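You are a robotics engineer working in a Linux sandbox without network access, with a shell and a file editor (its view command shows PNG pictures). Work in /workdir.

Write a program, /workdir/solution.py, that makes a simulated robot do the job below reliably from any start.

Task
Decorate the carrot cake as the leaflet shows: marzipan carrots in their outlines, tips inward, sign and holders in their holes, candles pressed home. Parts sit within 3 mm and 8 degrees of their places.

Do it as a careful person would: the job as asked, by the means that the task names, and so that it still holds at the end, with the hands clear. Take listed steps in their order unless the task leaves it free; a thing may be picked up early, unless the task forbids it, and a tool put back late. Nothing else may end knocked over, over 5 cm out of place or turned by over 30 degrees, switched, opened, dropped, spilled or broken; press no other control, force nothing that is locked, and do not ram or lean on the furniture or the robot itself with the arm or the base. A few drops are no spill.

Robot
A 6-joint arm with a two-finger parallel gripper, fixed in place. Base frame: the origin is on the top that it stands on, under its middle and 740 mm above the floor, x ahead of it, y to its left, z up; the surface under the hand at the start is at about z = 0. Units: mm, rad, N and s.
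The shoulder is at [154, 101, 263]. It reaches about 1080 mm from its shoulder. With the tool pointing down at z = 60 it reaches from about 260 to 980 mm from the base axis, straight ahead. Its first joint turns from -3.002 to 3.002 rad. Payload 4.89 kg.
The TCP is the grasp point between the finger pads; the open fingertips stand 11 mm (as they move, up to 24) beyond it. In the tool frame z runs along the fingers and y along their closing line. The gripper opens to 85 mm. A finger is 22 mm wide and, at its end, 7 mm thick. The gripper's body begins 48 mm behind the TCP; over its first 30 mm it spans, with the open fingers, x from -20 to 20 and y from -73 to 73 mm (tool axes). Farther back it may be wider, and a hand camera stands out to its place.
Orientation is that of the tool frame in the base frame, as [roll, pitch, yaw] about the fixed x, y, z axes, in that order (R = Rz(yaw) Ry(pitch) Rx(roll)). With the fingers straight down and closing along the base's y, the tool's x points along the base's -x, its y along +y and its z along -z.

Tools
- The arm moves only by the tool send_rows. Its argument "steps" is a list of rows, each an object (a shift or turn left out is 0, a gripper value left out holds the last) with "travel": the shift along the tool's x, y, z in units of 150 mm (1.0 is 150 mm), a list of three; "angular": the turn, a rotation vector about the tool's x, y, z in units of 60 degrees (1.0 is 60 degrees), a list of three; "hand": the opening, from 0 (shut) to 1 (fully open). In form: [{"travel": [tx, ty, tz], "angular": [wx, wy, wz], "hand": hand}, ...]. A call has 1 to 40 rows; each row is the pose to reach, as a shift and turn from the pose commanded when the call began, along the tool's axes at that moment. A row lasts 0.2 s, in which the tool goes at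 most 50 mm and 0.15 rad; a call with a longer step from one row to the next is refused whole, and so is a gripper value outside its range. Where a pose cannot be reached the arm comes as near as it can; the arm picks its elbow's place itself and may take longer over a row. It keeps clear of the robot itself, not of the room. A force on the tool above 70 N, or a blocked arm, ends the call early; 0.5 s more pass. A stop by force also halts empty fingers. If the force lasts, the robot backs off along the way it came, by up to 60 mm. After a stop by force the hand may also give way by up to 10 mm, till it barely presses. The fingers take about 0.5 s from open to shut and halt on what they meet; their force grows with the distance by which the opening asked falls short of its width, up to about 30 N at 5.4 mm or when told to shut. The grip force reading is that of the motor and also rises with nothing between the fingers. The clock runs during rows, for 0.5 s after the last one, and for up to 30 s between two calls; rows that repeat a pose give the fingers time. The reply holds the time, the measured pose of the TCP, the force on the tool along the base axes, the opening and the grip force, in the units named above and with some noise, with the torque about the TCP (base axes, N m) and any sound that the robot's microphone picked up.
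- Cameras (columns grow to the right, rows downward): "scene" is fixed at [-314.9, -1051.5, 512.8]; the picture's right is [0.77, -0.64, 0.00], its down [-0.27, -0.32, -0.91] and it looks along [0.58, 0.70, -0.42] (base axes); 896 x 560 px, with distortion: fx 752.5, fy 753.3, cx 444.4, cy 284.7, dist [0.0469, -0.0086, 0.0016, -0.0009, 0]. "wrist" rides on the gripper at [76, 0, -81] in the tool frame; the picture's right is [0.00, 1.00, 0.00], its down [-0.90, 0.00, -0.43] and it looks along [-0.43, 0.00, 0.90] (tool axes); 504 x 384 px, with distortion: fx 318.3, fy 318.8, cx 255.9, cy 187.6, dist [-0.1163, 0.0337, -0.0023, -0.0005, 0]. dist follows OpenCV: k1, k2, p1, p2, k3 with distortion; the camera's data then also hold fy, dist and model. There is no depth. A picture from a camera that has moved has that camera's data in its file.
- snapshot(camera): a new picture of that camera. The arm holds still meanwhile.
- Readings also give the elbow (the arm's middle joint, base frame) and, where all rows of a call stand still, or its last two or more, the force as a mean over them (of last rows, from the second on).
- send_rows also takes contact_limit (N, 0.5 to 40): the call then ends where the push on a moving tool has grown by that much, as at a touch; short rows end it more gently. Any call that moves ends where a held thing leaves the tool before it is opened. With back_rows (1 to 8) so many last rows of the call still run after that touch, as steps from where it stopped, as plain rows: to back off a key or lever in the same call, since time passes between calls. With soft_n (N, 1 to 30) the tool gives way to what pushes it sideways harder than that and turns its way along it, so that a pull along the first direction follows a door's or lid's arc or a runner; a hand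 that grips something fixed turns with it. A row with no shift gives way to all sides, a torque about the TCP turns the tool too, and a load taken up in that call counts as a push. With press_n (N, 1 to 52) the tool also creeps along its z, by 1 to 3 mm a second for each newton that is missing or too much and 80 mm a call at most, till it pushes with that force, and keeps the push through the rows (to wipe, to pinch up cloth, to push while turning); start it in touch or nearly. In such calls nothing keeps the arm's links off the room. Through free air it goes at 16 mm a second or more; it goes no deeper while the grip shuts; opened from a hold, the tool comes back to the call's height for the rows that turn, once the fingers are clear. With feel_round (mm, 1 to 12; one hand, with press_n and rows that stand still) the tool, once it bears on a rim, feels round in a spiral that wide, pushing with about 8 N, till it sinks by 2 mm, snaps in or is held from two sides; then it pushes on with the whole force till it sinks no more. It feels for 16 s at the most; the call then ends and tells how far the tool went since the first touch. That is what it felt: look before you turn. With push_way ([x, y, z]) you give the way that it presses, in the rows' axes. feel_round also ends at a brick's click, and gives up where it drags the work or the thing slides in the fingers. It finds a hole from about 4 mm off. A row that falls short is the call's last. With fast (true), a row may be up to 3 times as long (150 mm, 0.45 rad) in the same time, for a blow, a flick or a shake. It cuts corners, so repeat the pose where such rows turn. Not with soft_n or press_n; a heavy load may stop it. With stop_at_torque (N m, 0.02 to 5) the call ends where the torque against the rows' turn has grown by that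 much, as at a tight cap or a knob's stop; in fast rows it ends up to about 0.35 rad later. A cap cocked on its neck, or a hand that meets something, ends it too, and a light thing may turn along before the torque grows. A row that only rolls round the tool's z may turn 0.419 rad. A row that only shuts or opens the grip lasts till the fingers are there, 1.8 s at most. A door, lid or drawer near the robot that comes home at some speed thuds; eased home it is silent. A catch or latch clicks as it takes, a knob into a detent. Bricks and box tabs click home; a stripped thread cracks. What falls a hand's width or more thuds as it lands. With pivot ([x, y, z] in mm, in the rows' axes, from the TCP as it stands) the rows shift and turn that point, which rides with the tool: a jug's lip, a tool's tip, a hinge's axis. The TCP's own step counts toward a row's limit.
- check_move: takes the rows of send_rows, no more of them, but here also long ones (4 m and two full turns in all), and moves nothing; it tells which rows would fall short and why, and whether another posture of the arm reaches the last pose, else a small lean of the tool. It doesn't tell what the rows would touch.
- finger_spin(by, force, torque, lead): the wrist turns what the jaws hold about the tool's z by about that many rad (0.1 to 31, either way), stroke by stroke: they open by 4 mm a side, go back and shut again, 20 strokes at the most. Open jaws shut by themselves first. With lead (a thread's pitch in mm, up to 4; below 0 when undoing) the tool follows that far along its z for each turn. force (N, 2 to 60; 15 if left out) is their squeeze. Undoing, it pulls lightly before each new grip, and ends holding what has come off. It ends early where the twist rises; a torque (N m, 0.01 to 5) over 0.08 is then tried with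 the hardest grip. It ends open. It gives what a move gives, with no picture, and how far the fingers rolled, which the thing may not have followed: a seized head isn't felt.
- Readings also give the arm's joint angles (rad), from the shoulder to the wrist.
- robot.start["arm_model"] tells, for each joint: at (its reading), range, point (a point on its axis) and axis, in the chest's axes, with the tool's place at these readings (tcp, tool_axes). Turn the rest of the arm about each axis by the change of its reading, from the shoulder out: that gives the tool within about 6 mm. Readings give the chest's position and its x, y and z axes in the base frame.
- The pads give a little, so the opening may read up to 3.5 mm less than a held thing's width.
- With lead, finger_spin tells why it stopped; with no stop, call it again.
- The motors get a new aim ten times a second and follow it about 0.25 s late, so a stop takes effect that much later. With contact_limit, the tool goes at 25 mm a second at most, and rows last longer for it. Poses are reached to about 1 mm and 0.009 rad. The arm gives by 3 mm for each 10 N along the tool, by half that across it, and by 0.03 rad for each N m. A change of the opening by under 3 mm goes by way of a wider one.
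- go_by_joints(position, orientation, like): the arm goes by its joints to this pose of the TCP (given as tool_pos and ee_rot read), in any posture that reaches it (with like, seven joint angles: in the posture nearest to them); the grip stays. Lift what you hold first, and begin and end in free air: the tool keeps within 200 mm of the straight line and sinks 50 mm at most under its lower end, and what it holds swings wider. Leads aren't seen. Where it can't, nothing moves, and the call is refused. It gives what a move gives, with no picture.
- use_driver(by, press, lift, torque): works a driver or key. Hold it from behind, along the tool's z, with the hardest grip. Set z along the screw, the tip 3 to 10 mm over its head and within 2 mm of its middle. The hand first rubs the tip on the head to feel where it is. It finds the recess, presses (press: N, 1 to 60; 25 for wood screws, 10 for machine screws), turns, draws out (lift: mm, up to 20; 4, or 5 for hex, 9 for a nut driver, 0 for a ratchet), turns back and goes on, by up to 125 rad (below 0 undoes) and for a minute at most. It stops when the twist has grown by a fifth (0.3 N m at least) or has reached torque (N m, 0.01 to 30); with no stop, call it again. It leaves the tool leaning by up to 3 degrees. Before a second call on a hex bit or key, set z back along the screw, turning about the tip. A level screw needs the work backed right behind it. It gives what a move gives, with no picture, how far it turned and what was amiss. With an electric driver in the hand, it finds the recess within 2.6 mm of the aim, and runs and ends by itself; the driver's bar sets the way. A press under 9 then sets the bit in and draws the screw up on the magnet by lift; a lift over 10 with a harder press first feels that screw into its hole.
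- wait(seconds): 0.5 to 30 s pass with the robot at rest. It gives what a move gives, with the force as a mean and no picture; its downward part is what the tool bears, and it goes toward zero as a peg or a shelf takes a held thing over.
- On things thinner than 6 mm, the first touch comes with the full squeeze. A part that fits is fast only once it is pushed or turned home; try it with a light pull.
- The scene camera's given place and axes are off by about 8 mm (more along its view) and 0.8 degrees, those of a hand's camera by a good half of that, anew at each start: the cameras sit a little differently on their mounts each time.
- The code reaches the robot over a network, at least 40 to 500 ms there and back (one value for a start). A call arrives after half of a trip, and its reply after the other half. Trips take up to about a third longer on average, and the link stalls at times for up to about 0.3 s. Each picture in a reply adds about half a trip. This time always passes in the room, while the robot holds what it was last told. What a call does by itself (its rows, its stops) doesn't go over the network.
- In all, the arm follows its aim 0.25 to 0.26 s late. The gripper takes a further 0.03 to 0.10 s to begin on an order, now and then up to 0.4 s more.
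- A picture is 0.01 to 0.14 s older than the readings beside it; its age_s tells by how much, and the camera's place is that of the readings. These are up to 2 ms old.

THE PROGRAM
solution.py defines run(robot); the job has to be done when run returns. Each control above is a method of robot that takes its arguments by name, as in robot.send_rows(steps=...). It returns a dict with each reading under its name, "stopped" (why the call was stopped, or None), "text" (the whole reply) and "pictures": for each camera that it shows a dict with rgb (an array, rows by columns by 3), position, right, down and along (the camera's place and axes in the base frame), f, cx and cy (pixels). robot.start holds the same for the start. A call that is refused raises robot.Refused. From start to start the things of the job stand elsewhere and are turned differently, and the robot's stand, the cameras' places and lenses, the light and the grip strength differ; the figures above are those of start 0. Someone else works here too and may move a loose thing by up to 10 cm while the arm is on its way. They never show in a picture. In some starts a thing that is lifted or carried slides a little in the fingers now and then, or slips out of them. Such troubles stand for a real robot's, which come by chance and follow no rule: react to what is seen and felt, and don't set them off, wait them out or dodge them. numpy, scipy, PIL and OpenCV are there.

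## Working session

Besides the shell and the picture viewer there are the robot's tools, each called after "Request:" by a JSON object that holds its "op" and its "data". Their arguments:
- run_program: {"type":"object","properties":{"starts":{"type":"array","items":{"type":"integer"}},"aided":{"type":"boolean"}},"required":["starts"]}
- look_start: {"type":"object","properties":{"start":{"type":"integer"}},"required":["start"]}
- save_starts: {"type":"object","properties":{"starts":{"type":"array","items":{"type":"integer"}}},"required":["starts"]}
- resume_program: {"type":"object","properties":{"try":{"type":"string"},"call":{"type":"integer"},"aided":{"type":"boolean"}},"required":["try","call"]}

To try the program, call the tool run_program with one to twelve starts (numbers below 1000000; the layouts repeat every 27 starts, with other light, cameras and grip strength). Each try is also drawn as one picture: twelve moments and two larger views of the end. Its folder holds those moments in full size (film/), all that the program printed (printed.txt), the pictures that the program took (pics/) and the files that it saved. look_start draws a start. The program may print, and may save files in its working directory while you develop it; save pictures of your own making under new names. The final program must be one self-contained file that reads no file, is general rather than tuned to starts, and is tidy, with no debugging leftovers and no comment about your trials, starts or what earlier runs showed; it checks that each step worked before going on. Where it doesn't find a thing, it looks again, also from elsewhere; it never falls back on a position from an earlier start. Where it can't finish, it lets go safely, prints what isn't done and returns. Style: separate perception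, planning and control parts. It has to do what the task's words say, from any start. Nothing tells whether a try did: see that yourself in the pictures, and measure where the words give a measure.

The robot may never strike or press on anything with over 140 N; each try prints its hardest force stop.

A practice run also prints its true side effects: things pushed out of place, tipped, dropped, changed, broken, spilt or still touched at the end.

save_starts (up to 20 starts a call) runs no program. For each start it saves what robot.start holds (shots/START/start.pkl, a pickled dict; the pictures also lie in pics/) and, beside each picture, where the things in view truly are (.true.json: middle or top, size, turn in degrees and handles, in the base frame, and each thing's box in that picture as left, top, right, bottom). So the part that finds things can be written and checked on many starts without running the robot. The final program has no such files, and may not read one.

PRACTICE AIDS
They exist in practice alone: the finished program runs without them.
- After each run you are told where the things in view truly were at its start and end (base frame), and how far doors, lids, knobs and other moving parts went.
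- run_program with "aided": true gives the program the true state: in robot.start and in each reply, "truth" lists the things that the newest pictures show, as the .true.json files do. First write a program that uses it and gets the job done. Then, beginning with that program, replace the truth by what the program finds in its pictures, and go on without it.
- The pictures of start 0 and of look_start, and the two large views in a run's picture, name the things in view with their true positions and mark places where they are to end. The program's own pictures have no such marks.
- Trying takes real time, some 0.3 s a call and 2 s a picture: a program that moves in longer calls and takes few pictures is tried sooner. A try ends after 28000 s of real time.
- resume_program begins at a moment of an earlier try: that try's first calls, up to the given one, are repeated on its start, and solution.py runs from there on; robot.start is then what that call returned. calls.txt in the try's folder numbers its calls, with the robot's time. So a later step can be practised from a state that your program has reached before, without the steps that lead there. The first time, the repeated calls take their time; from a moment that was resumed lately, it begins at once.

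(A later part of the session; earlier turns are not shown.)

```bash
cd /workdir && cat src/24_parts* src/30_plan_arm* src/32_plan_path*
```

```text
def silhouette(view, kind, pose, spacing=2.5):
    """Points round a thing's outline in a view, with their outward normals and their pieces' numbers."""
    hulls, found = [], []
    for _, points in kind.pieces:
        pixels = view.project(carry(pose, points))
        ring = cv2.convexHull(pixels.astype(np.float32), returnPoints=False)[:, 0]
        ring = np.r_[ring, ring[0]]
        edges = np.diff(pixels[ring], axis=0)
        run = np.r_[0, np.cumsum(np.linalg.norm(edges, axis=1))]
        count = int(np.clip(run[-1] / spacing, 6, 90))
        stops = (np.arange(count) + 0.5) * run[-1] / count
        edge = np.clip(np.searchsorted(run, stops) - 1, 0, len(edges) - 1)
        share = ((stops - run[edge]) / np.maximum(np.diff(run)[edge], 1e-9))[:, None]
        outward = unit(edges)[:, ::-1] * [1, -1]
        hulls.append((outward, dot(outward, pixels[ring[:-1]])))
        found.append(((1 - share) * points[ring[edge]] + share * points[ring[edge + 1]], outward[edge]))
    points, normals = map(np.concatenate, zip(*found))
    piece = np.repeat(np.arange(len(found)), [len(some) for some, _ in found])
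    beyond, outer = view.project(carry(pose, points)) + normals, np.ones(len(points), bool)
    for number, (outward, offsets) in enumerate(hulls):
        outer &= (piece == number) | ((beyond @ outward.T - offsets).max(axis=1) > 0.5)
    return points[outer], normals[outer], piece[outer]


def edge_marks(view, kind, pose, reach, world=None):
    """Where a thing's outline shows, up to `reach` px from where it should, and how well each point fits."""
    points, normals, piece = silhouette(view, kind, pose)
    placed = carry(pose, points)
    pixels = view.project(placed)
    seen = view.read(view.clear, pixels) > 0.9
    if world is not None:
        seen &= world.in_sight(view.eye, placed + 0.7 * Z, world.near(kind, pose[:3, 3], 20)[:1])
    points, normals, piece, pixels = points[seen], normals[seen], piece[seen], pixels[seen]
    if not len(points):
        return Marks(view, points, pixels, normals), np.zeros(0)
    steps = np.arange(-reach - 3, reach + 3.1, 0.5)
    lines = pixels[:, None] + normals[:, None] * steps[:, None]
    rgb, own = view.read(view.rgb, lines), np.zeros(lines.shape[:2])
    colours = np.array([colour for colour, _ in kind.pieces])[piece]
    for colour in set(colours):
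        own[colours == colour] = view.read(view.colour(colour), lines[colours == colour])
    own = ndimage.uniform_filter1d(own, 5, axis=1)
    drop = np.clip(own[:, 2:-10] - own[:, 10:-2], 0, 1)
    change = np.linalg.norm(rgb[:, 8:-4] - rgb[:, 4:-8], axis=-1) / (rgb[:, 6:-6].mean(axis=-1) + 30)
    strength, offsets = np.sqrt(change) * (drop + 0.15), steps[6:-6]
    best = (strength * np.exp(-0.5 * (offsets / (1.5 * reach)) ** 2)).argmax(axis=1)
    near = np.abs(np.arange(len(offsets)) - best[:, None]) <= 3
    peak = np.maximum(change - 0.6 * (change * near).max(axis=1, keepdims=True), 0) * near
    offset = peak @ offsets / np.maximum(peak.sum(axis=1), 1e-9)
    rows = np.arange(len(best))
    certainty = ramp(change[rows, best], 0.02, 0.1) * (0.25 + 0.75 * ramp(drop[rows, best], 0.05, 0.45))
    marks = Marks(view, points, pixels + normals * offset[:, None], normals, certainty)
    return marks, certainty * np.exp(-0.5 * (offset / 0.8) ** 2)


def agreement(views, kind, pose, world=None):
    """How well each point of a thing's outline that is in sight fits the views, from 0 to 1."""
    return np.concatenate([edge_marks(view, kind, pose, 2, world)[1] for view in views])


def fit_part(views, kind, belief, world=None, reaches=(4, 3, 2, 1.5, 1)):
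    """The pose near a believed one at which a thing's outline fits the views, and its score from 0 to 1."""
    pose = belief.pose
    for reach in reaches:
        found = [edge_marks(view, kind, pose, max(reach * view.scale(pose[:3, 3]), 1.5), world)[0] for view in views]
        pose = adjust(pose, [marks for marks in found if len(marks.points)], belief, 0.4 * reach)
    fits = agreement(views, kind, pose, world)
    return pose, fits.sum() / max(len(fits), 25)


def peaks(view, kind, world):
    """Rays through the middles of patches that have a kind's colour and lie in the work area."""
    scale = view.focal[0] / max(view.eye[2] - 20, 100)
    patch = cv2.GaussianBlur(view.colour(kind.colour) * view.clear, (0, 0), 3.5 * scale)
    size = 2 * int(7 * scale) + 1
    rows, columns = np.nonzero((patch == cv2.dilate(patch, np.ones((size, size), np.uint8))) & (patch > 0.22))
    if not len(rows):
        return np.zeros((0, 3))
    pixels = np.c_[columns, rows][np.argsort(-patch[rows, columns])]
    return view.rays(pixels)[within(carry(inverse(world.board), view.on_level(pixels, 10))[:, :2], *WORK_AREA)]


def guesses(views, kind, world, eye, ray):
    """For each way of lying, the pose on a ray that covers most of the kind's colours."""
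    line = eye + ray * ((np.arange(min(eye[2] - 40, 130), 0, -1.5) - eye[2]) / min(ray[2], -0.2))[:, None]
    above = line[:, 2] - world.ground(line)
    cores = [(colour, 0.5 * (points + points.mean(axis=0))[::3]) for colour, points in kind.pieces]
    spins = turn(Z, np.arange(24) * 15 * DEG)
    for rest in kind.rests + kind.leans:
        height = kind.height(rest[2, :3])
        reached = np.flatnonzero(above < height)
        if not len(reached) or above[reached[0]] < height - 12:
            continue
        poses = (shift(line[reached[0]]) @ spins @ rest)[:, None] @ shift(kind.middles)
        poses = poses.reshape(-1, 4, 4)
        cover = np.mean([view.read(view.colour(colour), view.project(carry(poses, core))).mean(axis=1)
                         for view in views for colour, core in cores], axis=0)
        if cover.max() > 0.3:
            yield poses[cover.argmax()]


@dataclass
class Bearing(Belief):
    """A belief that also holds that a thing bears on some solids: with both its halves, if both are near them."""

    halves: list = ()
    solids: list = ()

    def rows(self, pose):
        rows = [super().rows(pose)]
        gaps = [clearance(self.solids, carry(pose, half)[:, None], 9) for half in self.halves]
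        for half, some in zip(self.halves, gaps):
            if some.min() < max(min(map(min, gaps)), 0) + 3:
                point = half[some.argmin()]
                normal = unit(clearance(self.solids, carry(pose, point + 0.1 * np.eye(3))[:, None], 10) - some.min())
                rows.append((np.r_[normal, np.cross(point, normal)][None] / 0.4, [some.min() / 0.4]))
        return tuple(map(np.concatenate, zip(*rows)))


def settled(views, kind, pose, score, world):
    """A fit made to agree with how things lie: bearing on something, and in a level rest if nearly so."""
    solids = [solid for solid in world.fixtures() if solid.distance(pose[:3, 3]) < 70]
    if abs(clearance(solids, carry(pose, kind.shell), 9)) > 6:
        return pose, score
    belief = Bearing(pose, [3, 3, 3, 0.2, 0.2, 0.2], halves=kind.halves, solids=solids)
    pose, score = fit_part(views, kind, belief, world, (1.5, 1))
    for rest in kind.rests:
        up = pose[:3, :3] @ rest[2, :3]
        if kind.round and abs(rest[2, 2]) < 0.5:
            up = unit(np.cross(pose[:3, 2], np.cross(Z, pose[:3, 2])))
        tilt = angle_between(up, Z)
        flat = pose_of(turn(unit(np.cross(up, Z)), tilt)[:3, :3] @ pose[:3, :3], pose[:3, 3])
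        flat[2, 3] = world.ground(pose[:3, 3]) + kind.height(rest[2, :3])
        near = tilt < (14 if kind.round else 25) * DEG and abs(flat[2, 3] - pose[2, 3]) < 3
        if near and clearance(solids, carry(flat, kind.points), 1) > -1.5:
            flat, flat_score = fit_part(views, kind, Belief(flat, [3, 3, 0.6, 0.003, 0.003, 0.2]), world, (1.5, 1))
            if flat_score > score - 0.15:
                pose, score = flat, flat_score + 0.035 * (rest is kind.rests[0])
    return shift(-clearance(solids, carry(pose, kind.shell), 3) * Z) @ pose, score


def stick_shown(view, pose, ends):
    """How plainly a thin stick stands out from what is on both sides of it."""
    points = carry(pose, np.linspace(*ends, 8))
    across = normals_in(view, points, unit(points[-1] - points[0])) * view.scale(points[0])
    pixels = view.project(points) + across * np.arange(-4, 4.1, 0.5)[:, None, None]
    rgb = view.read(view.rgb, pixels)
    middle, sides = rgb[5:-5], np.stack([rgb[:-10], rgb[10:]])
    ridge = np.linalg.norm(middle - sides, axis=-1).min(axis=0) / (sides.mean(axis=(0, -1)) + 30)
    return np.mean(np.minimum(ridge, 0.4) * view.read(view.clear, pixels).min(axis=0), axis=1).max()


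def lettering_shown(view, pose):
    """How well a view bears out that the sign's lettering is on its -x face, from -1 to 1."""
    facing = unit(view.eye - pose[:3, 3]) @ pose[:3, 0]
    pixels = view.project(carry(pose, grid([2 * np.sign(facing)], np.arange(-20, 20), np.arange(-12, 12))))
    red, green = view.read(view.rgb, pixels).reshape(40, 24, 3)[..., :2].transpose(2, 0, 1)
    detail = np.abs(green - cv2.GaussianBlur(green, (0, 0), 2)).mean() / (red.mean() + 10)
    return -facing * (2 * ramp(detail, 0.015, 0.05) - 1) * view.read(view.clear, pixels).min()


def right_way_round(views, kind, pose):
    """Of the poses in which a thing has the same outline, the one that its sticks and lettering bear out."""
    def evidence(option):
        sticks = sum(stick_shown(view, option, ends) for view in views for ends in kind.sticks)
        return sticks + sum(lettering_shown(view, option) for view in views if kind is SIGN)

    options = [pose, *(pose @ flip for flip in kind.flips)]
    return max((option for option in options if option[2, 2] > -0.9 or not kind.flips), key=evidence)


def ring_shown(view, cake, hole):
    """The share of the ring round a hole in the cake that a view shows."""
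    pixels = view.project(carry(cake, hole + lathe((3.5, 0.5), (5, 0.5))))
    return view.read(view.colour("ring") * view.clear, pixels).mean()


def upright_frame(kind, pose):
    """The pose of a round thing with its y axis level, if it lies; any other pose as it is."""
    return frame_along(pose[:3, 2], pose[:3, 3]) if kind.round and abs(pose[2, 2]) < 0.95 else pose


def nearest_spin(kind, pose, earlier):
    """The pose of a round thing turned about its axis as it was earlier; any other pose as it is."""
    relative = inverse(pose) @ earlier
    return pose @ turn(Z, kind.round * np.arctan2(relative[1, 0] - relative[0, 1], relative[0, 0] + relative[1, 1]))


def spot_parts(views, kind, world, near=None, reach=np.inf):
    """Loose things of a kind that some views show, as poses and scores, best first."""
    found = [fit_part(views, kind, Belief(pose, [1.5, 1.5, 3, 0.05, 0.05, 0.05]), world, (2.5, 1.5, 1))
             for pose in world.sockets(kind) if near is None or gap(pose[:3, 3], near) < reach]
    found = [(pose, score + 0.2) for pose, score in found if score > 0.3]
    for view in views:
        for ray in peaks(view, kind, world):
            if near is not None and np.linalg.norm(np.cross(near - view.eye, ray)) > reach:
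                continue
            line = view.eye + ray * np.arange(60, 600, 2.0)[:, None]
            if any(score > 0.55 and clearance(kind.solids, carry(inverse(pose), line), 2) < 1
                   for pose, score in found):
                continue
            fits = [fit_part(views, kind, Belief(guess, [4, 4, 3, 0.25, 0.25, 0.25]), None, (4, 2.5, 1.5))
                    for guess in guesses(views, kind, world, view.eye, ray)]
            fits = [fit_part(views, kind, Belief(pose, [3, 3, 3, 0.2, 0.2, 0.2]), world, (1.5, 1))
                    for pose, score in sorted(fits, key=lambda fit: -fit[1])[:3] if score > 0.25]
            fits = [settled(views, kind, *fit, world) for fit in fits]
            fits = [fit for fit in fits if abs(clearance(world.fixtures(), carry(fit[0], kind.points), 9)) < 4]
            if fits:
                found.append(max(fits, key=lambda fit: fit[1]))
    distinct = []
    for pose, score in sorted(found, key=lambda fit: -fit[1]):
        if all(gap(pose[:3, 3], other[:3, 3]) > 11 for other, _ in distinct):
            distinct.append((right_way_round(views, kind, pose), score))
    return distinct

# ======================================================================================
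# Planning
# ======================================================================================


class Kinematics:
    """Closed-form kinematics of the arm in its elbow-up posture."""

    def __init__(self, start):
        model = start["arm_model"]
        joints = [0, 1, 3, 4, 5, 6]
        point, axis = np.array(model["point"])[joints], np.array(model["axis"])[joints]
        self.low, self.high = np.array(model["range"])[joints].T + [[0.06], [-0.06]]
        self.low[4], self.high[4] = 35 * DEG, 142 * DEG
        self.root = point[0] + start["chest position"]
        self.upper_side, self.fore_side, self.wrist_side = (point[[1, 2, 4]] - point[0]) @ axis[1]
        self.upper = np.linalg.norm(np.cross(point[2] - point[1], axis[1]))
        self.fore = gap(point[3], point[2])
        self.wrist = abs((point[5] - point[4]) @ axis[4])
        self.tool = (np.array(model["tcp"]) - point[4]) @ axis[5]

    @staticmethod
    def _heading(angle):
        """The level unit vectors along and beside the arm's plane."""
        cos, sin, zero = np.cos(angle), np.sin(angle), np.zeros_like(angle)
        return np.stack([cos, sin, zero], axis=-1), np.stack([-sin, cos, zero], axis=-1)

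    def joints(self, poses):
        """Joint angles for tool poses, and whether each is in reach."""
        x_axis, z_axis = poses[..., :3, 0], poses[..., :3, 2]
        wrist = poses[..., :3, 3] - self.tool * z_axis - self.root
        side = self.wrist_side / np.maximum(np.hypot(wrist[..., 0], wrist[..., 1]), 1e-6)
        q0 = np.arctan2(wrist[..., 1], wrist[..., 0]) - np.arcsin(np.minimum(side, 1))
        ahead, beside = self._heading(q0)
        q4 = angle_between(z_axis, beside)
        link = unit(np.cross(z_axis, beside))
        end = wrist - self.wrist * link
        out, up = dot(end, ahead), end[..., 2]
        bend = (out ** 2 + up ** 2 - self.upper ** 2 - self.fore ** 2) / (2 * self.upper * self.fore)
        q2 = np.arccos(np.clip(bend, -1, 1))
        q1 = np.arctan2(out, up) - np.arctan2(self.fore * np.sin(q2), self.upper + self.fore * np.cos(q2))
        q3 = q1 + q2 - np.arctan2(-link[..., 2], dot(link, ahead))
        q5 = np.arctan2(dot(x_axis, np.cross(link, z_axis)), -dot(x_axis, link))
        q = np.stack([q0, q1, q2, q3, q4, q5], axis=-1)
        return q, (side < 0.9) & (bend < 0.97) & np.all((q > self.low) & (q < self.high), axis=-1)

    def _chain(self, q):
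        ahead, beside = self._heading(q[..., 0])
        _, q1, q2, q3, q4, q5 = np.moveaxis(q[..., None], -2, 0)
        elbow = self.root + self.upper * (np.sin(q1) * ahead + np.cos(q1) * Z)
        end = elbow + self.fore * (np.sin(q1 + q2) * ahead + np.cos(q1 + q2) * Z)
        link = np.cos(q1 + q2 - q3) * ahead - np.sin(q1 + q2 - q3) * Z
        z_axis = np.sin(q4) * np.cross(beside, link) + np.cos(q4) * beside
        x_axis = np.sin(q5) * np.cross(link, z_axis) - np.cos(q5) * link
        return beside, elbow, end, link, x_axis, z_axis

    def poses(self, q):
        beside, _, end, link, x_axis, z_axis = self._chain(q)
        position = end + self.wrist_side * beside + self.wrist * link + self.tool * z_axis
        return pose_of(np.stack([x_axis, np.cross(z_axis, x_axis), z_axis], axis=-1), position)

    def spheres(self, q):
        """Centres and radii of spheres that cover the links from the upper arm to the wrist."""
        beside, elbow, end, link, _, z_axis = self._chain(q)
        upper, fore, wrist = (side * beside for side in (self.upper_side, self.fore_side, self.wrist_side))
        centre = end + wrist + self.wrist * link
        limbs = [((self.root + elbow) / 2 + upper, elbow + upper, 58, 4),
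                 (elbow + fore, end + fore, 42, 14),
                 (end + fore - 22 * beside, end + wrist, 44, 5),
                 (end + wrist - 22 * link, centre, 44, 4),
                 (centre - 22 * z_axis, centre + 50 * z_axis, 44, 3)]
        centres = np.concatenate([np.linspace(a, b, count, axis=-2) for a, b, _, count in limbs], axis=-2)
        return centres, np.concatenate([np.full(count, radius) for _, _, radius, count in limbs])



class Trouble(Exception):
    """A step did not go as planned."""


class Missing(Exception):
    """A thing that the job needs cannot be found."""


@dataclass
class Hand:
    """The hand's opening and, in the tool's frame, points on what it holds."""

    opening: float
    load: np.ndarray = field(default_factory=lambda: np.zeros((0, 3)))

    @property
    def points(self):
        return np.concatenate([finger_points(round(self.opening)), self.load])

    @property
    def spheres(self):
        return hand_spheres(round(self.opening))

    def lowest(self, poses, spare=0.0):
        """The height of the lowest point, with some room to spare round all but the fingers."""
        spheres = carry(poses, self.spheres[:, :3])[..., 2] - self.spheres[:, 3] - spare
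        return np.minimum(carry(poses, self.points)[..., 2].min(axis=-1), spheres.min(axis=-1))


class Paths:
    """Plans motions of the arm that keep clear of everything in the world."""

    ROW_SHIFT, ROW_TURN = 42.0, 0.12
    TRAVEL_MARGIN = 14.0
    JOINT_EFFORT = np.array([1.5, 1.5, 1.5, 0.8, 0.8, 0.6])

    def __init__(self, kinematics, world):
        self.kinematics, self.world = kinematics, world
        self.random, self.refused = np.random.default_rng(0), []

    def shun(self, pose):
        """Takes note that the robot finds a pose out of reach."""
        self.refused.append(self.kinematics.joints(pose)[0])

    def from_refused(self, q):
        """How well joint angles keep clear of all those that the robot has refused, in about mm."""
        apart = np.abs(q[..., None, :5] - np.reshape(self.refused, (-1, 6))[:, :5]).max(axis=-1)
        return 4 * (apart.min(axis=-1, initial=np.pi) / DEG - 2.5)

    def slack(self, poses, hand, solids, most=20.0):
        """Free room round fingers, hand and arm beyond what each needs; -inf out of reach."""
        q, reached = self.kinematics.joints(poses)
        centres, radii = self.kinematics.spheres(q)
        bodies = [(carry(poses, hand.points), 0.0, 0.0, 4.0),
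                  (carry(poses, hand.spheres[:, :3]), hand.spheres[:, 3], 3.0, 6.0),
                  (centres, radii, 8.0, 8.0)]
        room = np.where(reached, np.minimum(self.from_refused(q), most), -np.inf)
        for points, radius, from_things, from_stand in bodies:
            for group, need in ((solids, from_things), (ROBOT_STAND, from_stand)):
                room = np.minimum(room, clearance(group, points, most + need, radius) - need)
        return room

    def effort(self, start, q):
        return np.linalg.norm((q - start) * self.JOINT_EFFORT, axis=-1)

    def _rows(self, waypoints, fineness=1):
        """Tool poses along straight lines in joint space."""
        rows = []
        for a, b in zip(waypoints, waypoints[1:]):
            poses = self.kinematics.poses(np.linspace(a, b, 9))
            steps = inverse(poses[:-1]) @ poses[1:]
            count = 8 * max(np.linalg.norm(steps[:, :3, 3], axis=1).max() / self.ROW_SHIFT,
                            np.linalg.norm(rotation_vector(steps), axis=1).max() / self.ROW_TURN)
            rows.append(np.linspace(a, b, fineness * int(np.ceil(count)) + 1)[1:])
        return self.kinematics.poses(np.concatenate(rows))

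    def _raised(self, pose, hand, solids, height):
        """Joint angles as far above a pose as is free, up to where the hand clears `height`."""
        rise = np.linspace(0, max(height - hand.lowest(pose), 0), 9)
        poses = shift(rise[:, None] * Z) @ pose
        room = self.slack(poses, hand, solids)
        q = self.kinematics.joints(poses)[0]
        free = (room > min(room[0], self.TRAVEL_MARGIN) - 0.5) & (np.abs(q[:, 5] - q[0, 5]) < 1)
        return q[max(np.cumprod(free).sum() - 1, 0)]

    def route(self, start, goal, hand, without=None):
        """Rows from one tool pose to another, over the loose things unless the way is short; or None."""
        solids, ends = self.world.solids(without), np.stack([start, goal])
        first, last = self.kinematics.joints(ends)[0]
        low = min(hand.lowest(ends).min(), CLUTTER_HEIGHT) - 12
        heights = [0] * (gap(start[:3, 3], goal[:3, 3]) < 160) + [CLUTTER_HEIGHT + 15, 180, 250]
        raised = np.array([[self._raised(end, hand, solids, height) for end in ends] for height in heights])
        tops = self.kinematics.poses(raised)
        top_room = np.maximum(self.slack(tops, hand, solids), -20)
        for attempt in range(100):
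            level, spread = attempt % len(heights), 0.6 * np.sqrt(attempt // len(heights) / 25)
            a, b = raised[level]
            vias = [(a + b) / 2 + spread * self.random.normal(size=6) * [0.8, 0.5, 0.5, 1, 1, 0.5]] if spread else []
            poses = self._rows([a, *vias, b], fineness=2)
            from_ends = np.linalg.norm(poses[:, None, :3, 3] - tops[level, :, :3, 3], axis=-1)
            need = (top_room[level] + (0.1 if attempt < 50 else 0.03) * from_ends).min(axis=1)
            if np.all(hand.lowest(poses) > low) and np.all(
                    self.slack(poses, hand, solids) > np.minimum(need, self.TRAVEL_MARGIN) - 1):
                return self._rows([first, a, *vias, b, last])
        return None

    def escapes(self, start, hand):
        """Short shifts of the tool that give it more room or bring it over the things, best first."""
        ways = 35 * unit(grid(*[(-1, 0, 1)] * 3))
        poses = shift(ways[:, None] * np.linspace(0, 1, 6)[:, None]) @ start
        room = np.maximum(self.slack(poses, hand, self.world.solids(), self.TRAVEL_MARGIN), -20)
        ease = room + 0.2 * np.minimum(hand.lowest(poses), CLUTTER_HEIGHT + 15)
        gains = np.where(room.min(axis=1) > np.minimum(room[:, 0], 5) - 1, ease[:, -1] - ease[:, 0], 0)
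        return ways[np.argsort(-gains)[:np.sum(gains > 0.5)]]

    def viewpoints(self, start, target, distance, hand, mount, earlier=(), lean=15 * DEG, height=45.0, roll=0.0):
        """Tool poses from which the hand's camera sees a point, best first.

        They look from about `lean` off the vertical and keep the hand above `height`. They look from
        another side than the earlier views did, with the camera turned by at least `roll` from those.
        """
        tilts = [np.eye(4)] + [turn(axis, angle * DEG) for axis in (X, Y) for angle in (-40, -20, 20, 40)]
        spins = turn(Z, np.arange(18) * 20 * DEG)
        tools = (spins[:, None] @ TOOL_DOWN @ np.array(tilts)).reshape(-1, 4, 4)
        aims = unit([[0, -0.1, 1], [-0.28, -0.15, 1], [0.28, -0.15, 1], [0, -0.28, 1]])
        cameras = np.repeat(tools @ mount, len(aims), axis=0)
        rays = (cameras[:, :3, :3] @ np.tile(aims, (len(tools), 1))[..., None])[..., 0]
        cameras[:, :3, 3] = target - distance * rays
        poses = cameras @ inverse(mount)
        q, reached = self.kinematics.joints(poses)
        cost = self.effort(self.kinematics.joints(start)[0], q) + 3 * np.abs(angle_between(rays, -Z) - lean)
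        cost += angle_between(poses[:, :3, 2], -Z) + 0.2 * (np.arange(len(poses)) % len(aims) > 0)
        for view in earlier:
            cost += 14 * np.maximum(38 * DEG - angle_between(rays, target - view.eye), 0)
            cost += 6 * np.maximum(roll - np.linalg.norm(rotation_vector(inverse(view.camera) @ cameras), axis=1), 0)
        under = [part for part in self.world.parts if part.seat is not None or gap(part.position, target) < 15]
        usable = reached & (hand.lowest(poses) > height)
        usable[usable] = self.world.in_sight(cameras[usable, :3, 3], target + 8 * Z, under, skip=25, margin=6)
        order, solids = np.flatnonzero(usable)[np.argsort(cost[usable])], self.world.solids()
        for batch in np.array_split(order, len(order) // 40 + 1):
            if len(batch):
                yield from poses[batch][self.slack(poses[batch], hand, solids) > self.TRAVEL_MARGIN]
```

```bash
cd /workdir && cat src/34_plan_grasp* src/40_arm*
```

```text
LEAST_ROOM = 1.0
STAND_OFF = 70.0
LET_GO = 8.0
FIRM, WEAK = 0.5, 0.2


def attitudes(headings, tilts, leans):
    """Turns of the tool from straight down: leans about its closing line, tilts of that line, headings."""
    heading, tilt, lean = grid(headings, tilts, leans).T * DEG
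    return turn(Z, heading) @ turn(X, tilt) @ turn(Y, lean) @ TOOL_DOWN


def on_tiptoe(turns, opening):
    """The tool, so turned, with the lowest part of its fingertips at the origin."""
    tips = carry(turns, finger_points(opening)[:8])
    lowest = tips[..., 2].min(axis=1, keepdims=True)
    shares = ramp(tips[..., 2] - lowest, 9, 0)[..., None]
    return shift(-np.c_[(shares * tips[..., :2]).sum(axis=1) / shares.sum(axis=1), lowest]) @ turns


@lru_cache(maxsize=None)
def grasps_of(grip, least_hold):
    """Tool poses in a thing's frame for a grip, their costs, and a number that equally turned ones share."""
    spins, pitches = np.array(list(grip.spins)) * DEG, np.arange(24) * 15 * DEG
    turns = (turn(Z, spins)[:, None] @ turn(Y, pitches)).reshape(-1, 4, 4)
    tip, depths = fingertip(grip.width), np.r_[np.arange(0.2, 5.1, 0.8), 7, 9, 13, 17]
    pads = grid([-8.5, -7, -5.5, -4, -2, 0, 2, 4, 5.5, 7, 8.5], [0], tip - depths)
    poses = (turns[:, None] @ shift(-pads)).reshape(-1, 4, 4)
    x, _, z = np.moveaxis(carry(inverse(poses), np.linspace(-0.5, 0.5, 9)[:, None] * grip.length * Z), -1, 0)
    inside = np.minimum(PAD_HALF_WIDTH - np.abs(x), tip - z) + grip.thickness / 2
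    hold = grip.firmness * np.mean(0.8 * ramp(inside, -0.5, 2.5) + 0.2 * ramp(inside, 2.5, 7), axis=1)
    costs = 5 * (1 - hold) + 0.03 * np.abs(x.mean(axis=1))
    costs += np.repeat(list(grip.spins.values()), len(pitches) * len(pads))
    kept = hold > least_hold
    return grip.frame @ poses[kept], costs[kept], np.flatnonzero(kept) // len(pads)


def tilt_cost(z_up):
    """What it costs to lean the tool, by the upward share of its z axis."""
    return 0.8 * np.arccos(np.clip(-z_up, -1, 1)) ** 2


def tightness(room):
    """What it costs to have so little room round the hand."""
    return np.where(room > LEAST_ROOM, 0.6 * np.maximum(2.2 - room, 0) + 0.02 * np.maximum(10 - room, 0), np.inf)


def backed(tool, distances):
    return tool[..., None, :, :] @ shift(-np.array(distances, float)[:, None] * Z)


def cheapest(costs, groups):
    """The index of the cheapest in each group, cheapest first."""
    order = np.argsort(costs)
    return order[np.sort(np.unique(groups[order], return_index=True)[1])]


def untried(part, tools):
    """Which tool poses differ from all in which a thing has been handled."""
    return ~np.any([np.zeros(len(tools), bool), *(alike(tools, tried, 9, 20 * DEG) for tried in part.tried)], axis=0)


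@dataclass
class Put:
    """Where to let a thing go: its pose, the shift up to where it hovers first, and the seat (or -1) below."""

    pose: np.ndarray
    way_in: np.ndarray
    seat: int
    drop: float

    def moved(self, move):
        return replace(self, pose=move @ self.pose)

    def course(self, held):
        """The tool's poses when it hovers, when it lets go and when it has backed off."""
        tool, far = backed(self.pose @ inverse(held), [0, STAND_OFF])
        return shift(self.way_in) @ tool, tool, far


@dataclass
class Goals:
    """Several puts, field by field, and their costs."""

    poses: np.ndarray
    ways_in: np.ndarray
    seats: np.ndarray
    drops: np.ndarray
    costs: np.ndarray

    def put(self, index):
        return Put(self.poses[index], self.ways_in[index], self.seats[index], self.drops[index])


@dataclass
class Pick:
    """How to take a thing, and a put that can follow."""

    grip: Grip
    grasp: np.ndarray       # the tool's pose in the frame of the thing as it lies
    held: np.ndarray        # the thing's pose in the tool's frame, once the pads have turned it
    opening: float
    put: Put


@dataclass
class Shove:
    """A level stroke of the shut fingers from a pose of the tool, and how far it should move a thing."""

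    start: np.ndarray
    stroke: np.ndarray
    way: np.ndarray


class Places:
    """Chooses where a thing is to be let go: on the cake, or on open ground from which it can be taken better."""

    RELEASES = attitudes([0], np.arange(-55, 56, 11), np.arange(-75, 76, 15))
    USUAL_PINCHES = shift(3 * Z) @ on_tiptoe(attitudes(np.arange(0, 360, 45), [0], [-40, -20, 0, 20, 40]), 32)

    def __init__(self, paths):
        self.paths, self.world, self.kinematics = paths, paths.world, paths.kinematics

    def seats(self, kind):
        """The free places on the cake."""
        spins = np.arange(0, 360, 15 if kind.round else 360)
        seats, drops, spins = grid(self.world.free_seats(kind), kind.drops, spins).T
        seats, costs = seats.astype(int), np.array([kind.drops[drop] for drop in drops])
        poses = self.world.cake @ np.array(kind.seats)[seats] @ shift(drops[:, None] * Z) @ turn(Z, spins * DEG)
        return Goals(poses, (kind.depth + 25) * poses[:, :3, 2], seats, drops, costs)

    def access(self, spots, solids):
        """The share of the usual pinches for which there is room at each of some spots on the ground."""
        tools = backed(shift(spots)[:, None] @ self.USUAL_PINCHES, [0, STAND_OFF])
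        return np.mean(self.paths.slack(tools, Hand(32), solids, 3).min(axis=2) > LEAST_ROOM, axis=1)

    def open_ground(self, near, without=None):
        """Spots of bare, level ground that the hand can reach from most sides, the best ones near a point."""
        solids = self.world.solids(without)
        flat = grid(np.arange(-240, 111, 43), np.arange(-350, 351, 50))
        flat = flat[~within(flat, PAPER[0] - 35, PAPER[1] + 35)]
        spots = carry(self.world.board, np.c_[flat, BOARD_TOP * within(flat, 40 - BOARD_HALF, BOARD_HALF - 40)])
        spots = spots[clearance(solids, spots[:, None] + lathe((0, 6), (20, 6), (40, 6)), 6) > 5]
        return spots[np.argsort(np.linalg.norm(spots - near, axis=1) - 1200 * self.access(spots, solids))[:8]]

    def releases(self, kind, width, grasps):
        """For each grasp and attitude: what it costs to let go so, the TCP's height, and the thing's fall."""
        ups = self.RELEASES[:, 2, :3] @ np.swapaxes(grasps[:, :3, :3], 1, 2)
        touching = kind.height(ups) + dot(ups, grasps[:, None, :3, 3])
        lowest = np.minimum(*(Hand(opening).lowest(self.RELEASES, 3) for opening in (width, width + LET_GO)))
        heights = np.maximum(touching + 0.5, 1.3 * LEAST_ROOM - lowest)
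        falls = heights - touching
        costs = kind.awkward(ups) + falls / 5 + np.maximum(falls - 12, 0) + 0.3 * tilt_cost(self.RELEASES[:, 2, 2])
        return costs, heights, falls

    def benches(self, kind, width, grasp, spots):
        """Poses over some spots from which a thing, held by a grasp, falls so that it lies well."""
        costs, heights, falls = (values[0] for values in self.releases(kind, width, grasp[None]))
        headings = np.arange(0, 360, 30) + self.paths.random.integers(30)
        spot, heading, way = grid(range(len(spots)), headings, np.argsort(costs)[:12]).astype(int).T
        tools = shift(spots[spot] + heights[way, None] * Z) @ turn(Z, heading * DEG) @ self.RELEASES[way]
        return Goals(tools @ inverse(grasp), np.tile(40 * Z, (len(way), 1)), np.full(len(way), -1), falls[way],
                     3 * costs[way] + 0.1 * spot)

    def _room(self, tools, ways_in, width, solids):
        """The least room that the hand has as it comes down to some poses, lets go and backs off."""
        entry = shift(ways_in[:, None] * np.array([[0], [0.5], [1]])) @ tools[:, None]
        leaving = backed(tools, [0, 20, 45, STAND_OFF])
        return np.minimum(self.paths.slack(entry, Hand(width), solids, 10).min(axis=1),
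                          self.paths.slack(leaving, Hand(width + LET_GO), solids, 10).min(axis=1))

    def pairs(self, width, grasps, costs, groups, goals, starts, solids):
        """Pairs of a grasp's number and a put for which the hand has room, about the best first."""
        start_joints = self.kinematics.joints(starts)[0]
        tips = np.concatenate([finger_points(round(width + extra))[:8] for extra in (0, LET_GO)])
        x_up, y_up, z_up = (goals.poses[:, 2, :3] @ grasps[:, :3, axis].T for axis in range(3))
        bounds = costs + goals.costs[:, None] + tilt_cost(z_up) + 1.5 * np.maximum(-x_up, 0)
        pairs = np.flatnonzero((z_up < -0.1) & (np.abs(y_up) < 0.85))
        pairs, tried = pairs[np.argsort(bounds.flat[pairs])], np.zeros(0, int)
        for first in range(0, min(len(pairs), 400000), 8000):
            goal, grasp = np.unravel_index(pairs[first:first + 8000], bounds.shape)
            tools, sorts = goals.poses[goal] @ grasps[grasp], groups[grasp] * len(goals.poses) + goal
            q, reached = self.kinematics.joints(tools)
            room = clearance(solids, carry(tools, tips), 10)
            totals = bounds[goal, grasp] + tightness(room) + 0.15 * self.paths.effort(start_joints[grasp], q)
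            usable = np.flatnonzero(reached & (room > LEAST_ROOM) & ~np.isin(sorts, tried))
            usable = usable[cheapest(totals[usable], sorts[usable])]
            for batch in filter(len, np.array_split(usable, len(usable) // 150 + 1)):
                tried = np.r_[tried, sorts[batch]]
                room = self._room(tools[batch], goals.ways_in[goal[batch]], width, solids)
                for index in batch[np.argsort(totals[batch] + tightness(room))][:np.sum(room > LEAST_ROOM)]:
                    yield grasp[index], goals.put(goal[index])
                if len(tried) > 5000:
                    return

    def puts(self, held, width, goals, tool, solids):
        """Ways to bring a thing, which has a pose in the tool's frame, to one of the goals."""
        none = np.zeros(1, int)
        return (put for _, put in self.pairs(width, inverse(held)[None], none, none, goals, tool[None], solids))


class Grasps:
    """Chooses how to pinch a thing so that it can be both taken and put down, or else how to shove it."""

    SKEWS = (0, 20, -20, 40, -40)
    SHOVERS = on_tiptoe(attitudes(np.arange(0, 360, 22.5), [-20, 0, 20], np.arange(-60, 61, 15)), 0)

    def __init__(self, places):
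        self.places, self.paths, self.world, self.kinematics = places, places.paths, places.world, places.kinematics

    def access(self, part):
        spot = np.r_[part.position[:2], self.world.ground(part.position)]
        return self.places.access(spot[None], self.world.solids(part))[0]

    def lies_well(self, part):
        """Whether a thing lies as it would if it had been laid on open ground."""
        return part.kind.awkward(part.pose[2, :3]) < 0.5 and self.access(part) > 0.7

    def way_out(self, part):
        """The shift that frees a thing: along its axis out of a hole, else straight up."""
        sunk = clearance(self.world.solids(part), carry(part.pose, part.kind.skin), 1) < -7
        return (part.kind.depth + 12) * part.pose[:3, 2] if sunk else 6 * Z

    def _taking(self, part, turned, width, grasps, solids):
        """What it costs to come in, pinch and leave by each grasp, and the opening to come with."""
        tools = turned @ grasps
        across = (carry(part.pose, part.kind.points) @ tools[:, :3, 1].T) - dot(tools[:, :3, 3], tools[:, :3, 1])
        needed = np.maximum(2 * np.round(np.abs(across).max(axis=0)), width)
        choices = np.minimum(needed + np.array([[16], [9], [5]]), FULL_OPENING)
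        rooms = np.zeros(choices.shape)
        for opening in np.unique(choices):
            near = backed(tools[np.nonzero(choices == opening)[1]], [0, 12])
            rooms[choices == opening] = clearance(solids, carry(near, finger_points(round(opening))), 10).min(axis=1)
        widest = np.ptp(part.kind.points @ grasps[:, :3, 1].T, axis=0)
        shuts = (widest < width + 3) | (clearance(part.kind.solids, carry(grasps, finger_points(round(width))), 1) > 0)
        costs = np.where(shuts, tightness(rooms) + [[0], [0.4], [1.2]], np.inf)
        openings, costs = choices[costs.argmin(axis=0), np.arange(len(tools))], costs.min(axis=0)
        lifted = shift(self.way_out(part)) @ tools
        course = np.concatenate([backed(tools, [0, 35, STAND_OFF]), backed(lifted, [0, 25, 50])], axis=1)
        for opening in np.unique(openings[np.isfinite(costs)]):
            some = (openings == opening) & np.isfinite(costs)
            costs[some] += 0.3 * tightness(self.paths.slack(course[some], Hand(opening), solids, 10).min(axis=1))
        loads = carry(course[:, 3:] @ inverse(grasps)[:, None], part.kind.points[::5])
        return np.where(clearance(solids, loads, 1).min(axis=1) > -0.5, costs, np.inf), openings

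    def _lots(self, part, turned, grip, least_hold, solids, extra_cost):
        """Grasps by which a thing can be taken if the pads turn it so, with costs, groups and openings, in lots."""
        grasps, costs, groups = grasps_of(grip, least_hold)
        tools = turned @ grasps
        keep = (tools[:, 2, 2] < -0.15) & (np.abs(tools[:, 2, 1]) < 0.65)
        keep[keep] = self.kinematics.joints(tools[keep])[1] & untried(part, tools[keep])
        keep[keep] = clearance(solids, carry(tools[keep], finger_points(round(grip.width))[:8]), 2) > LEAST_ROOM
        grasps, groups = grasps[keep], groups[keep]
        costs = costs[keep] + tilt_cost(tools[keep, 2, 2]) + 2 * np.abs(tools[keep, 2, 1])
        if len(grasps):
            best = cheapest(costs, groups)
            extras = dict(zip(groups[best], extra_cost(grasps[best])))
            costs = costs + [extras[group] for group in groups]
        order = np.argsort(costs)[:np.isfinite(costs).sum()]
        for first in range(0, len(order), 600):
            lot = order[first:first + 600]
            extra, openings = self._taking(part, turned, grip.width, grasps[lot], solids)
            fine = np.isfinite(extra)
            if fine.any():
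                yield grasps[lot][fine], (costs[lot] + extra)[fine], groups[lot][fine], openings[fine]

    def for_seats(self, part, least_hold):
        """Ways to take a thing after which it can be put into a free place on the cake."""
        def from_above(grasps):
            return np.where((goals.poses[:, 2, :3] @ grasps[:, :3, 2].T).min(axis=0) < -0.1, 0, np.inf)

        solids, goals = self.world.solids(part), self.places.seats(part.kind)
        for grip in part.kind.grips:
            offers = {}
            for grasps, costs, groups, openings in self._lots(part, part.pose, grip, least_hold, solids, from_above):
                starts = part.pose @ grasps
                for index, put in self.places.pairs(grip.width, grasps, costs, groups, goals, starts, solids):
                    offers[groups[index]] = offers.get(groups[index], 0) + 1
                    if offers[groups[index]] < 4:
                        yield Pick(grip, grasps[index], inverse(grasps[index]), openings[index], put)

    def _for_bench(self, part, turned, grip, least_hold, solids):
        """The best few grasps of a grip by which a thing can be taken and laid down well, with costs and openings."""
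        def letting_go(grasps):
            return 1.5 * self.places.releases(part.kind, grip.width, grasps)[0].min(axis=1)

        for grasps, costs, groups, openings in self._lots(part, turned, grip, least_hold, solids, letting_go):
            return [(costs[index], grip, grasps[index], openings[index]) for index in cheapest(costs, groups)[:6]]
        return []

    def for_benches(self, part, least_hold):
        """Ways to take a thing to open ground; where no other will do, the pads turn it as they shut."""
        solids, spots = self.world.solids(part), None
        pivot = shift(carry(part.pose, part.kind.grips[0].frame[:3, 3]))
        sunk = min(clearance(solids, carry(part.pose, part.kind.points), 0), 0)
        for skew in self.SKEWS:
            turned = pivot @ turn(Z, skew * DEG) @ inverse(pivot) @ part.pose
            if clearance(solids, carry(turned, part.kind.points), 0) < sunk - 1:
                continue
            options = [option for grip in part.kind.grips
                       for option in self._for_bench(part, turned, grip, least_hold, solids)]
            for _, grip, grasp, opening in sorted(options, key=lambda option: option[0]):
                spots = self.places.open_ground(part.position, part) if spots is None else spots
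                goals = self.places.benches(part.kind, grip.width, grasp, spots)
                for put in islice(self.places.puts(inverse(grasp), grip.width, goals, turned @ grasp, solids), 1):
                    yield Pick(grip, inverse(part.pose) @ turned @ grasp, inverse(grasp), opening, put)

    def shoves(self, part):
        """Ways to shove a thing that cannot be pinched to where the hand has more room, best first."""
        solids, shell = self.world.solids(part), carry(part.pose, part.kind.shell)
        ways = np.concatenate([circle(length, count=16) for length in (25, 45, 70)])
        tracks = shell + 2 * Z + (ways[:, None] * np.linspace(0.1, 1, 6)[:, None])[:, :, None]
        ways = ways[clearance(solids, tracks, 0).min(axis=1) > -0.5]
        ends = part.position + ways
        ends[:, 2] = self.world.ground(ends)
        worth = self.places.access(ends, solids) - self.access(part) - np.linalg.norm(ways, axis=1) / 1000
        strokes = [stroke for index in np.argsort(-worth)[:min(np.sum(worth > 0), 20)]
                   for stroke in self._strokes(part, shell, ways[index], -4 * worth[index], solids)]
        return [shove for _, shove in sorted(strokes, key=lambda stroke: stroke[0])]

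    def _strokes(self, part, shell, way, base_cost, solids):
        """The best few strokes, with their costs, that meet a thing squarely and move it by a way."""
        ahead, middle = unit(way), carry(part.pose, part.kind.grips[0].frame[:3, 3])
        floor = self.world.ground(shell[shell[:, 2].argmin()])
        tools = np.concatenate([shift([*middle[:2], floor + lift]) @ self.SHOVERS for lift in (1.2, BOARD_TOP + 1.2)])
        ends = shift(np.array([-20 * ahead, way - 10 * ahead]))[:, None] @ tools
        keep = self.kinematics.joints(ends)[1].all(axis=0)
        keep &= clearance(solids, carry(ends, finger_points(0)[:8]), 2).min(axis=0) > LEAST_ROOM
        tools, steps = tools[keep], np.arange(-60, 1, 3.0)
        # The gap between fingers and thing shrinks as fast as the fingers go if they meet it squarely.
        tip = fingertip(0)
        fingers = Solid.box(np.eye(4), [-PAD_HALF_WIDTH, -7, tip - 60], [PAD_HALF_WIDTH, 7, tip])
        gaps = fingers.distance(carry(inverse(shift(steps[:, None] * ahead) @ tools[:, None]), shell[::2])).min(axis=2)
        rows, touch = np.arange(len(tools)), np.argmax(gaps < 2, axis=1)
        square = (gaps[rows, touch - 1] - gaps[rows, touch]) / 3
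        starts = shift((steps[touch] - 9)[:, None] * ahead) @ tools
        strokes = way + (9 + gaps[rows, touch])[:, None] * ahead
        costs = base_cost + 4 * (1 - square) + tilt_cost(tools[:, 2, 2])
        chosen = np.flatnonzero((touch > 0) & (square > 0.7) & untried(part, starts))
        chosen = chosen[np.argsort(costs[chosen])][:150]
        if not len(chosen):
            return []
        sweep = shift(strokes[chosen, None] * np.linspace(0, 1, 6)[:, None]) @ starts[chosen, None]
        course = np.concatenate([sweep, backed(sweep[:, -1], [35, STAND_OFF])], axis=1)
        coming = backed(starts[chosen], [0, 15, 35, STAND_OFF])
        room = np.minimum(self.paths.slack(course, Hand(0), solids, 3).min(axis=1),
                          self.paths.slack(coming, Hand(0), self.world.solids(), 3).min(axis=1))
        return [(costs[index], Shove(starts[index], strokes[index], way)) for index in chosen[room > LEAST_ROOM][:2]]


# ======================================================================================
# Control
# ======================================================================================


class Arm:
    """Moves the tool along poses given in the base frame, and reads the robot's senses."""

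    def __init__(self, robot):
        self.robot, self.reading = robot, robot.start
        self.order = FULL_OPENING
        self.heard = ""

    @property
    def pose(self):
        return pose_of(Rotation.from_euler("xyz", self.reading["ee_rot"]).as_matrix(), self.reading["tool_pos"])

    @property
    def opening(self):
        return float(self.reading["opening"])

    @property
    def holding(self):
        return self.order == 0 and self.opening > 1.5

    def _steps(self, poses):
        """Rows for poses; their rotation vectors run on past half a turn without a jump."""
        moves = inverse(self.pose) @ poses
        steps, last = [], np.zeros(3)
        for move, vector in zip(moves, rotation_vector(moves)):
            last = min(vector, vector - 2 * np.pi * unit(vector), key=lambda option: gap(option, last))
            steps.append({"travel": (move[:3, 3] / 150).tolist(), "angular": (last / (60 * DEG)).tolist(),
                          "hand": self.order / FULL_OPENING})
        return steps

    def _send(self, steps, **options):
        """Sends rows, and tells whether they were cut short."""
        try:
            self.reading = self.robot.send_rows(steps=steps, **options)
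        except self.robot.Refused as refusal:
            raise Trouble(f"a move was refused: {refusal}") from refusal
        self.heard += "".join(line for line in self.reading["text"].splitlines() if "heard" in line)
        return bool(self.reading["stopped"]) or "out of reach" in self.reading["text"]

    def refusal(self, poses, then=()):
        """The first pose that the robot itself finds out of reach on a way and on through some more, or None."""
        some = np.unique(np.linspace(0, len(poses) - 1, 40 - len(then)).round().astype(int))
        poses = np.array([*poses[some], *then])
        try:
            row = re.search(r"fall short.*?row (\d+)", self.robot.check_move(steps=self._steps(poses))["text"])
        except self.robot.Refused:
            return poses[len(poses) // 2]
        return row and poses[int(row[1]) - 1]

    def follow(self, poses):
        """Goes through poses in free air."""
        while len(poses):
            turned = np.linalg.norm(rotation_vector(inverse(self.pose) @ poses[:39]), axis=1)
            count = max(int(np.cumprod(turned < 2.0).sum()), 1)
            steps, poses = self._steps(poses[:count]), poses[count:]
            if self._send(steps if len(poses) else steps + steps[-1:]):
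                raise Trouble(f"a move ended early: {self.reading['stopped'] or 'out of reach'}")

    def glide(self, goal, stride=12.0):
        """Goes straight to a pose in free air."""
        self.follow(straight(self.pose, goal, stride))

    def settle(self, goal, point):
        """Shifts the tool until a point that rides with it is where it would be at the goal."""
        for share in (0.9, 0.6):
            miss = carry(goal, point) - carry(self.pose, point)
            if np.linalg.norm(miss) > 0.65:
                self.follow(straight(self.pose, shift(share * miss) @ self.pose, 5.0))

    def feel(self, vector, limit, stride=1.0, **options):
        """Shifts the tool slowly until its push has grown by `limit` N, and tells whether it did."""
        poses = straight(self.pose, shift(vector) @ self.pose, max(stride, np.linalg.norm(vector) / 38))
        steps = self._steps(poses)
        return self._send(steps + steps[-1:], contact_limit=limit, **options)

    def open(self, opening):
        if abs(opening - self.order) > 0.5:
            self.order = opening
            self._send(self._steps(self.pose[None]))

    def shut(self):
        self.open(0)

    def snapshot(self, mount):
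        picture = self.robot.snapshot(camera="wrist")["pictures"]["wrist"]
        return View(picture, self.pose, self.opening, mount)

    def overview(self):
        return View(self.robot.snapshot(camera="scene")["pictures"]["scene"])
```

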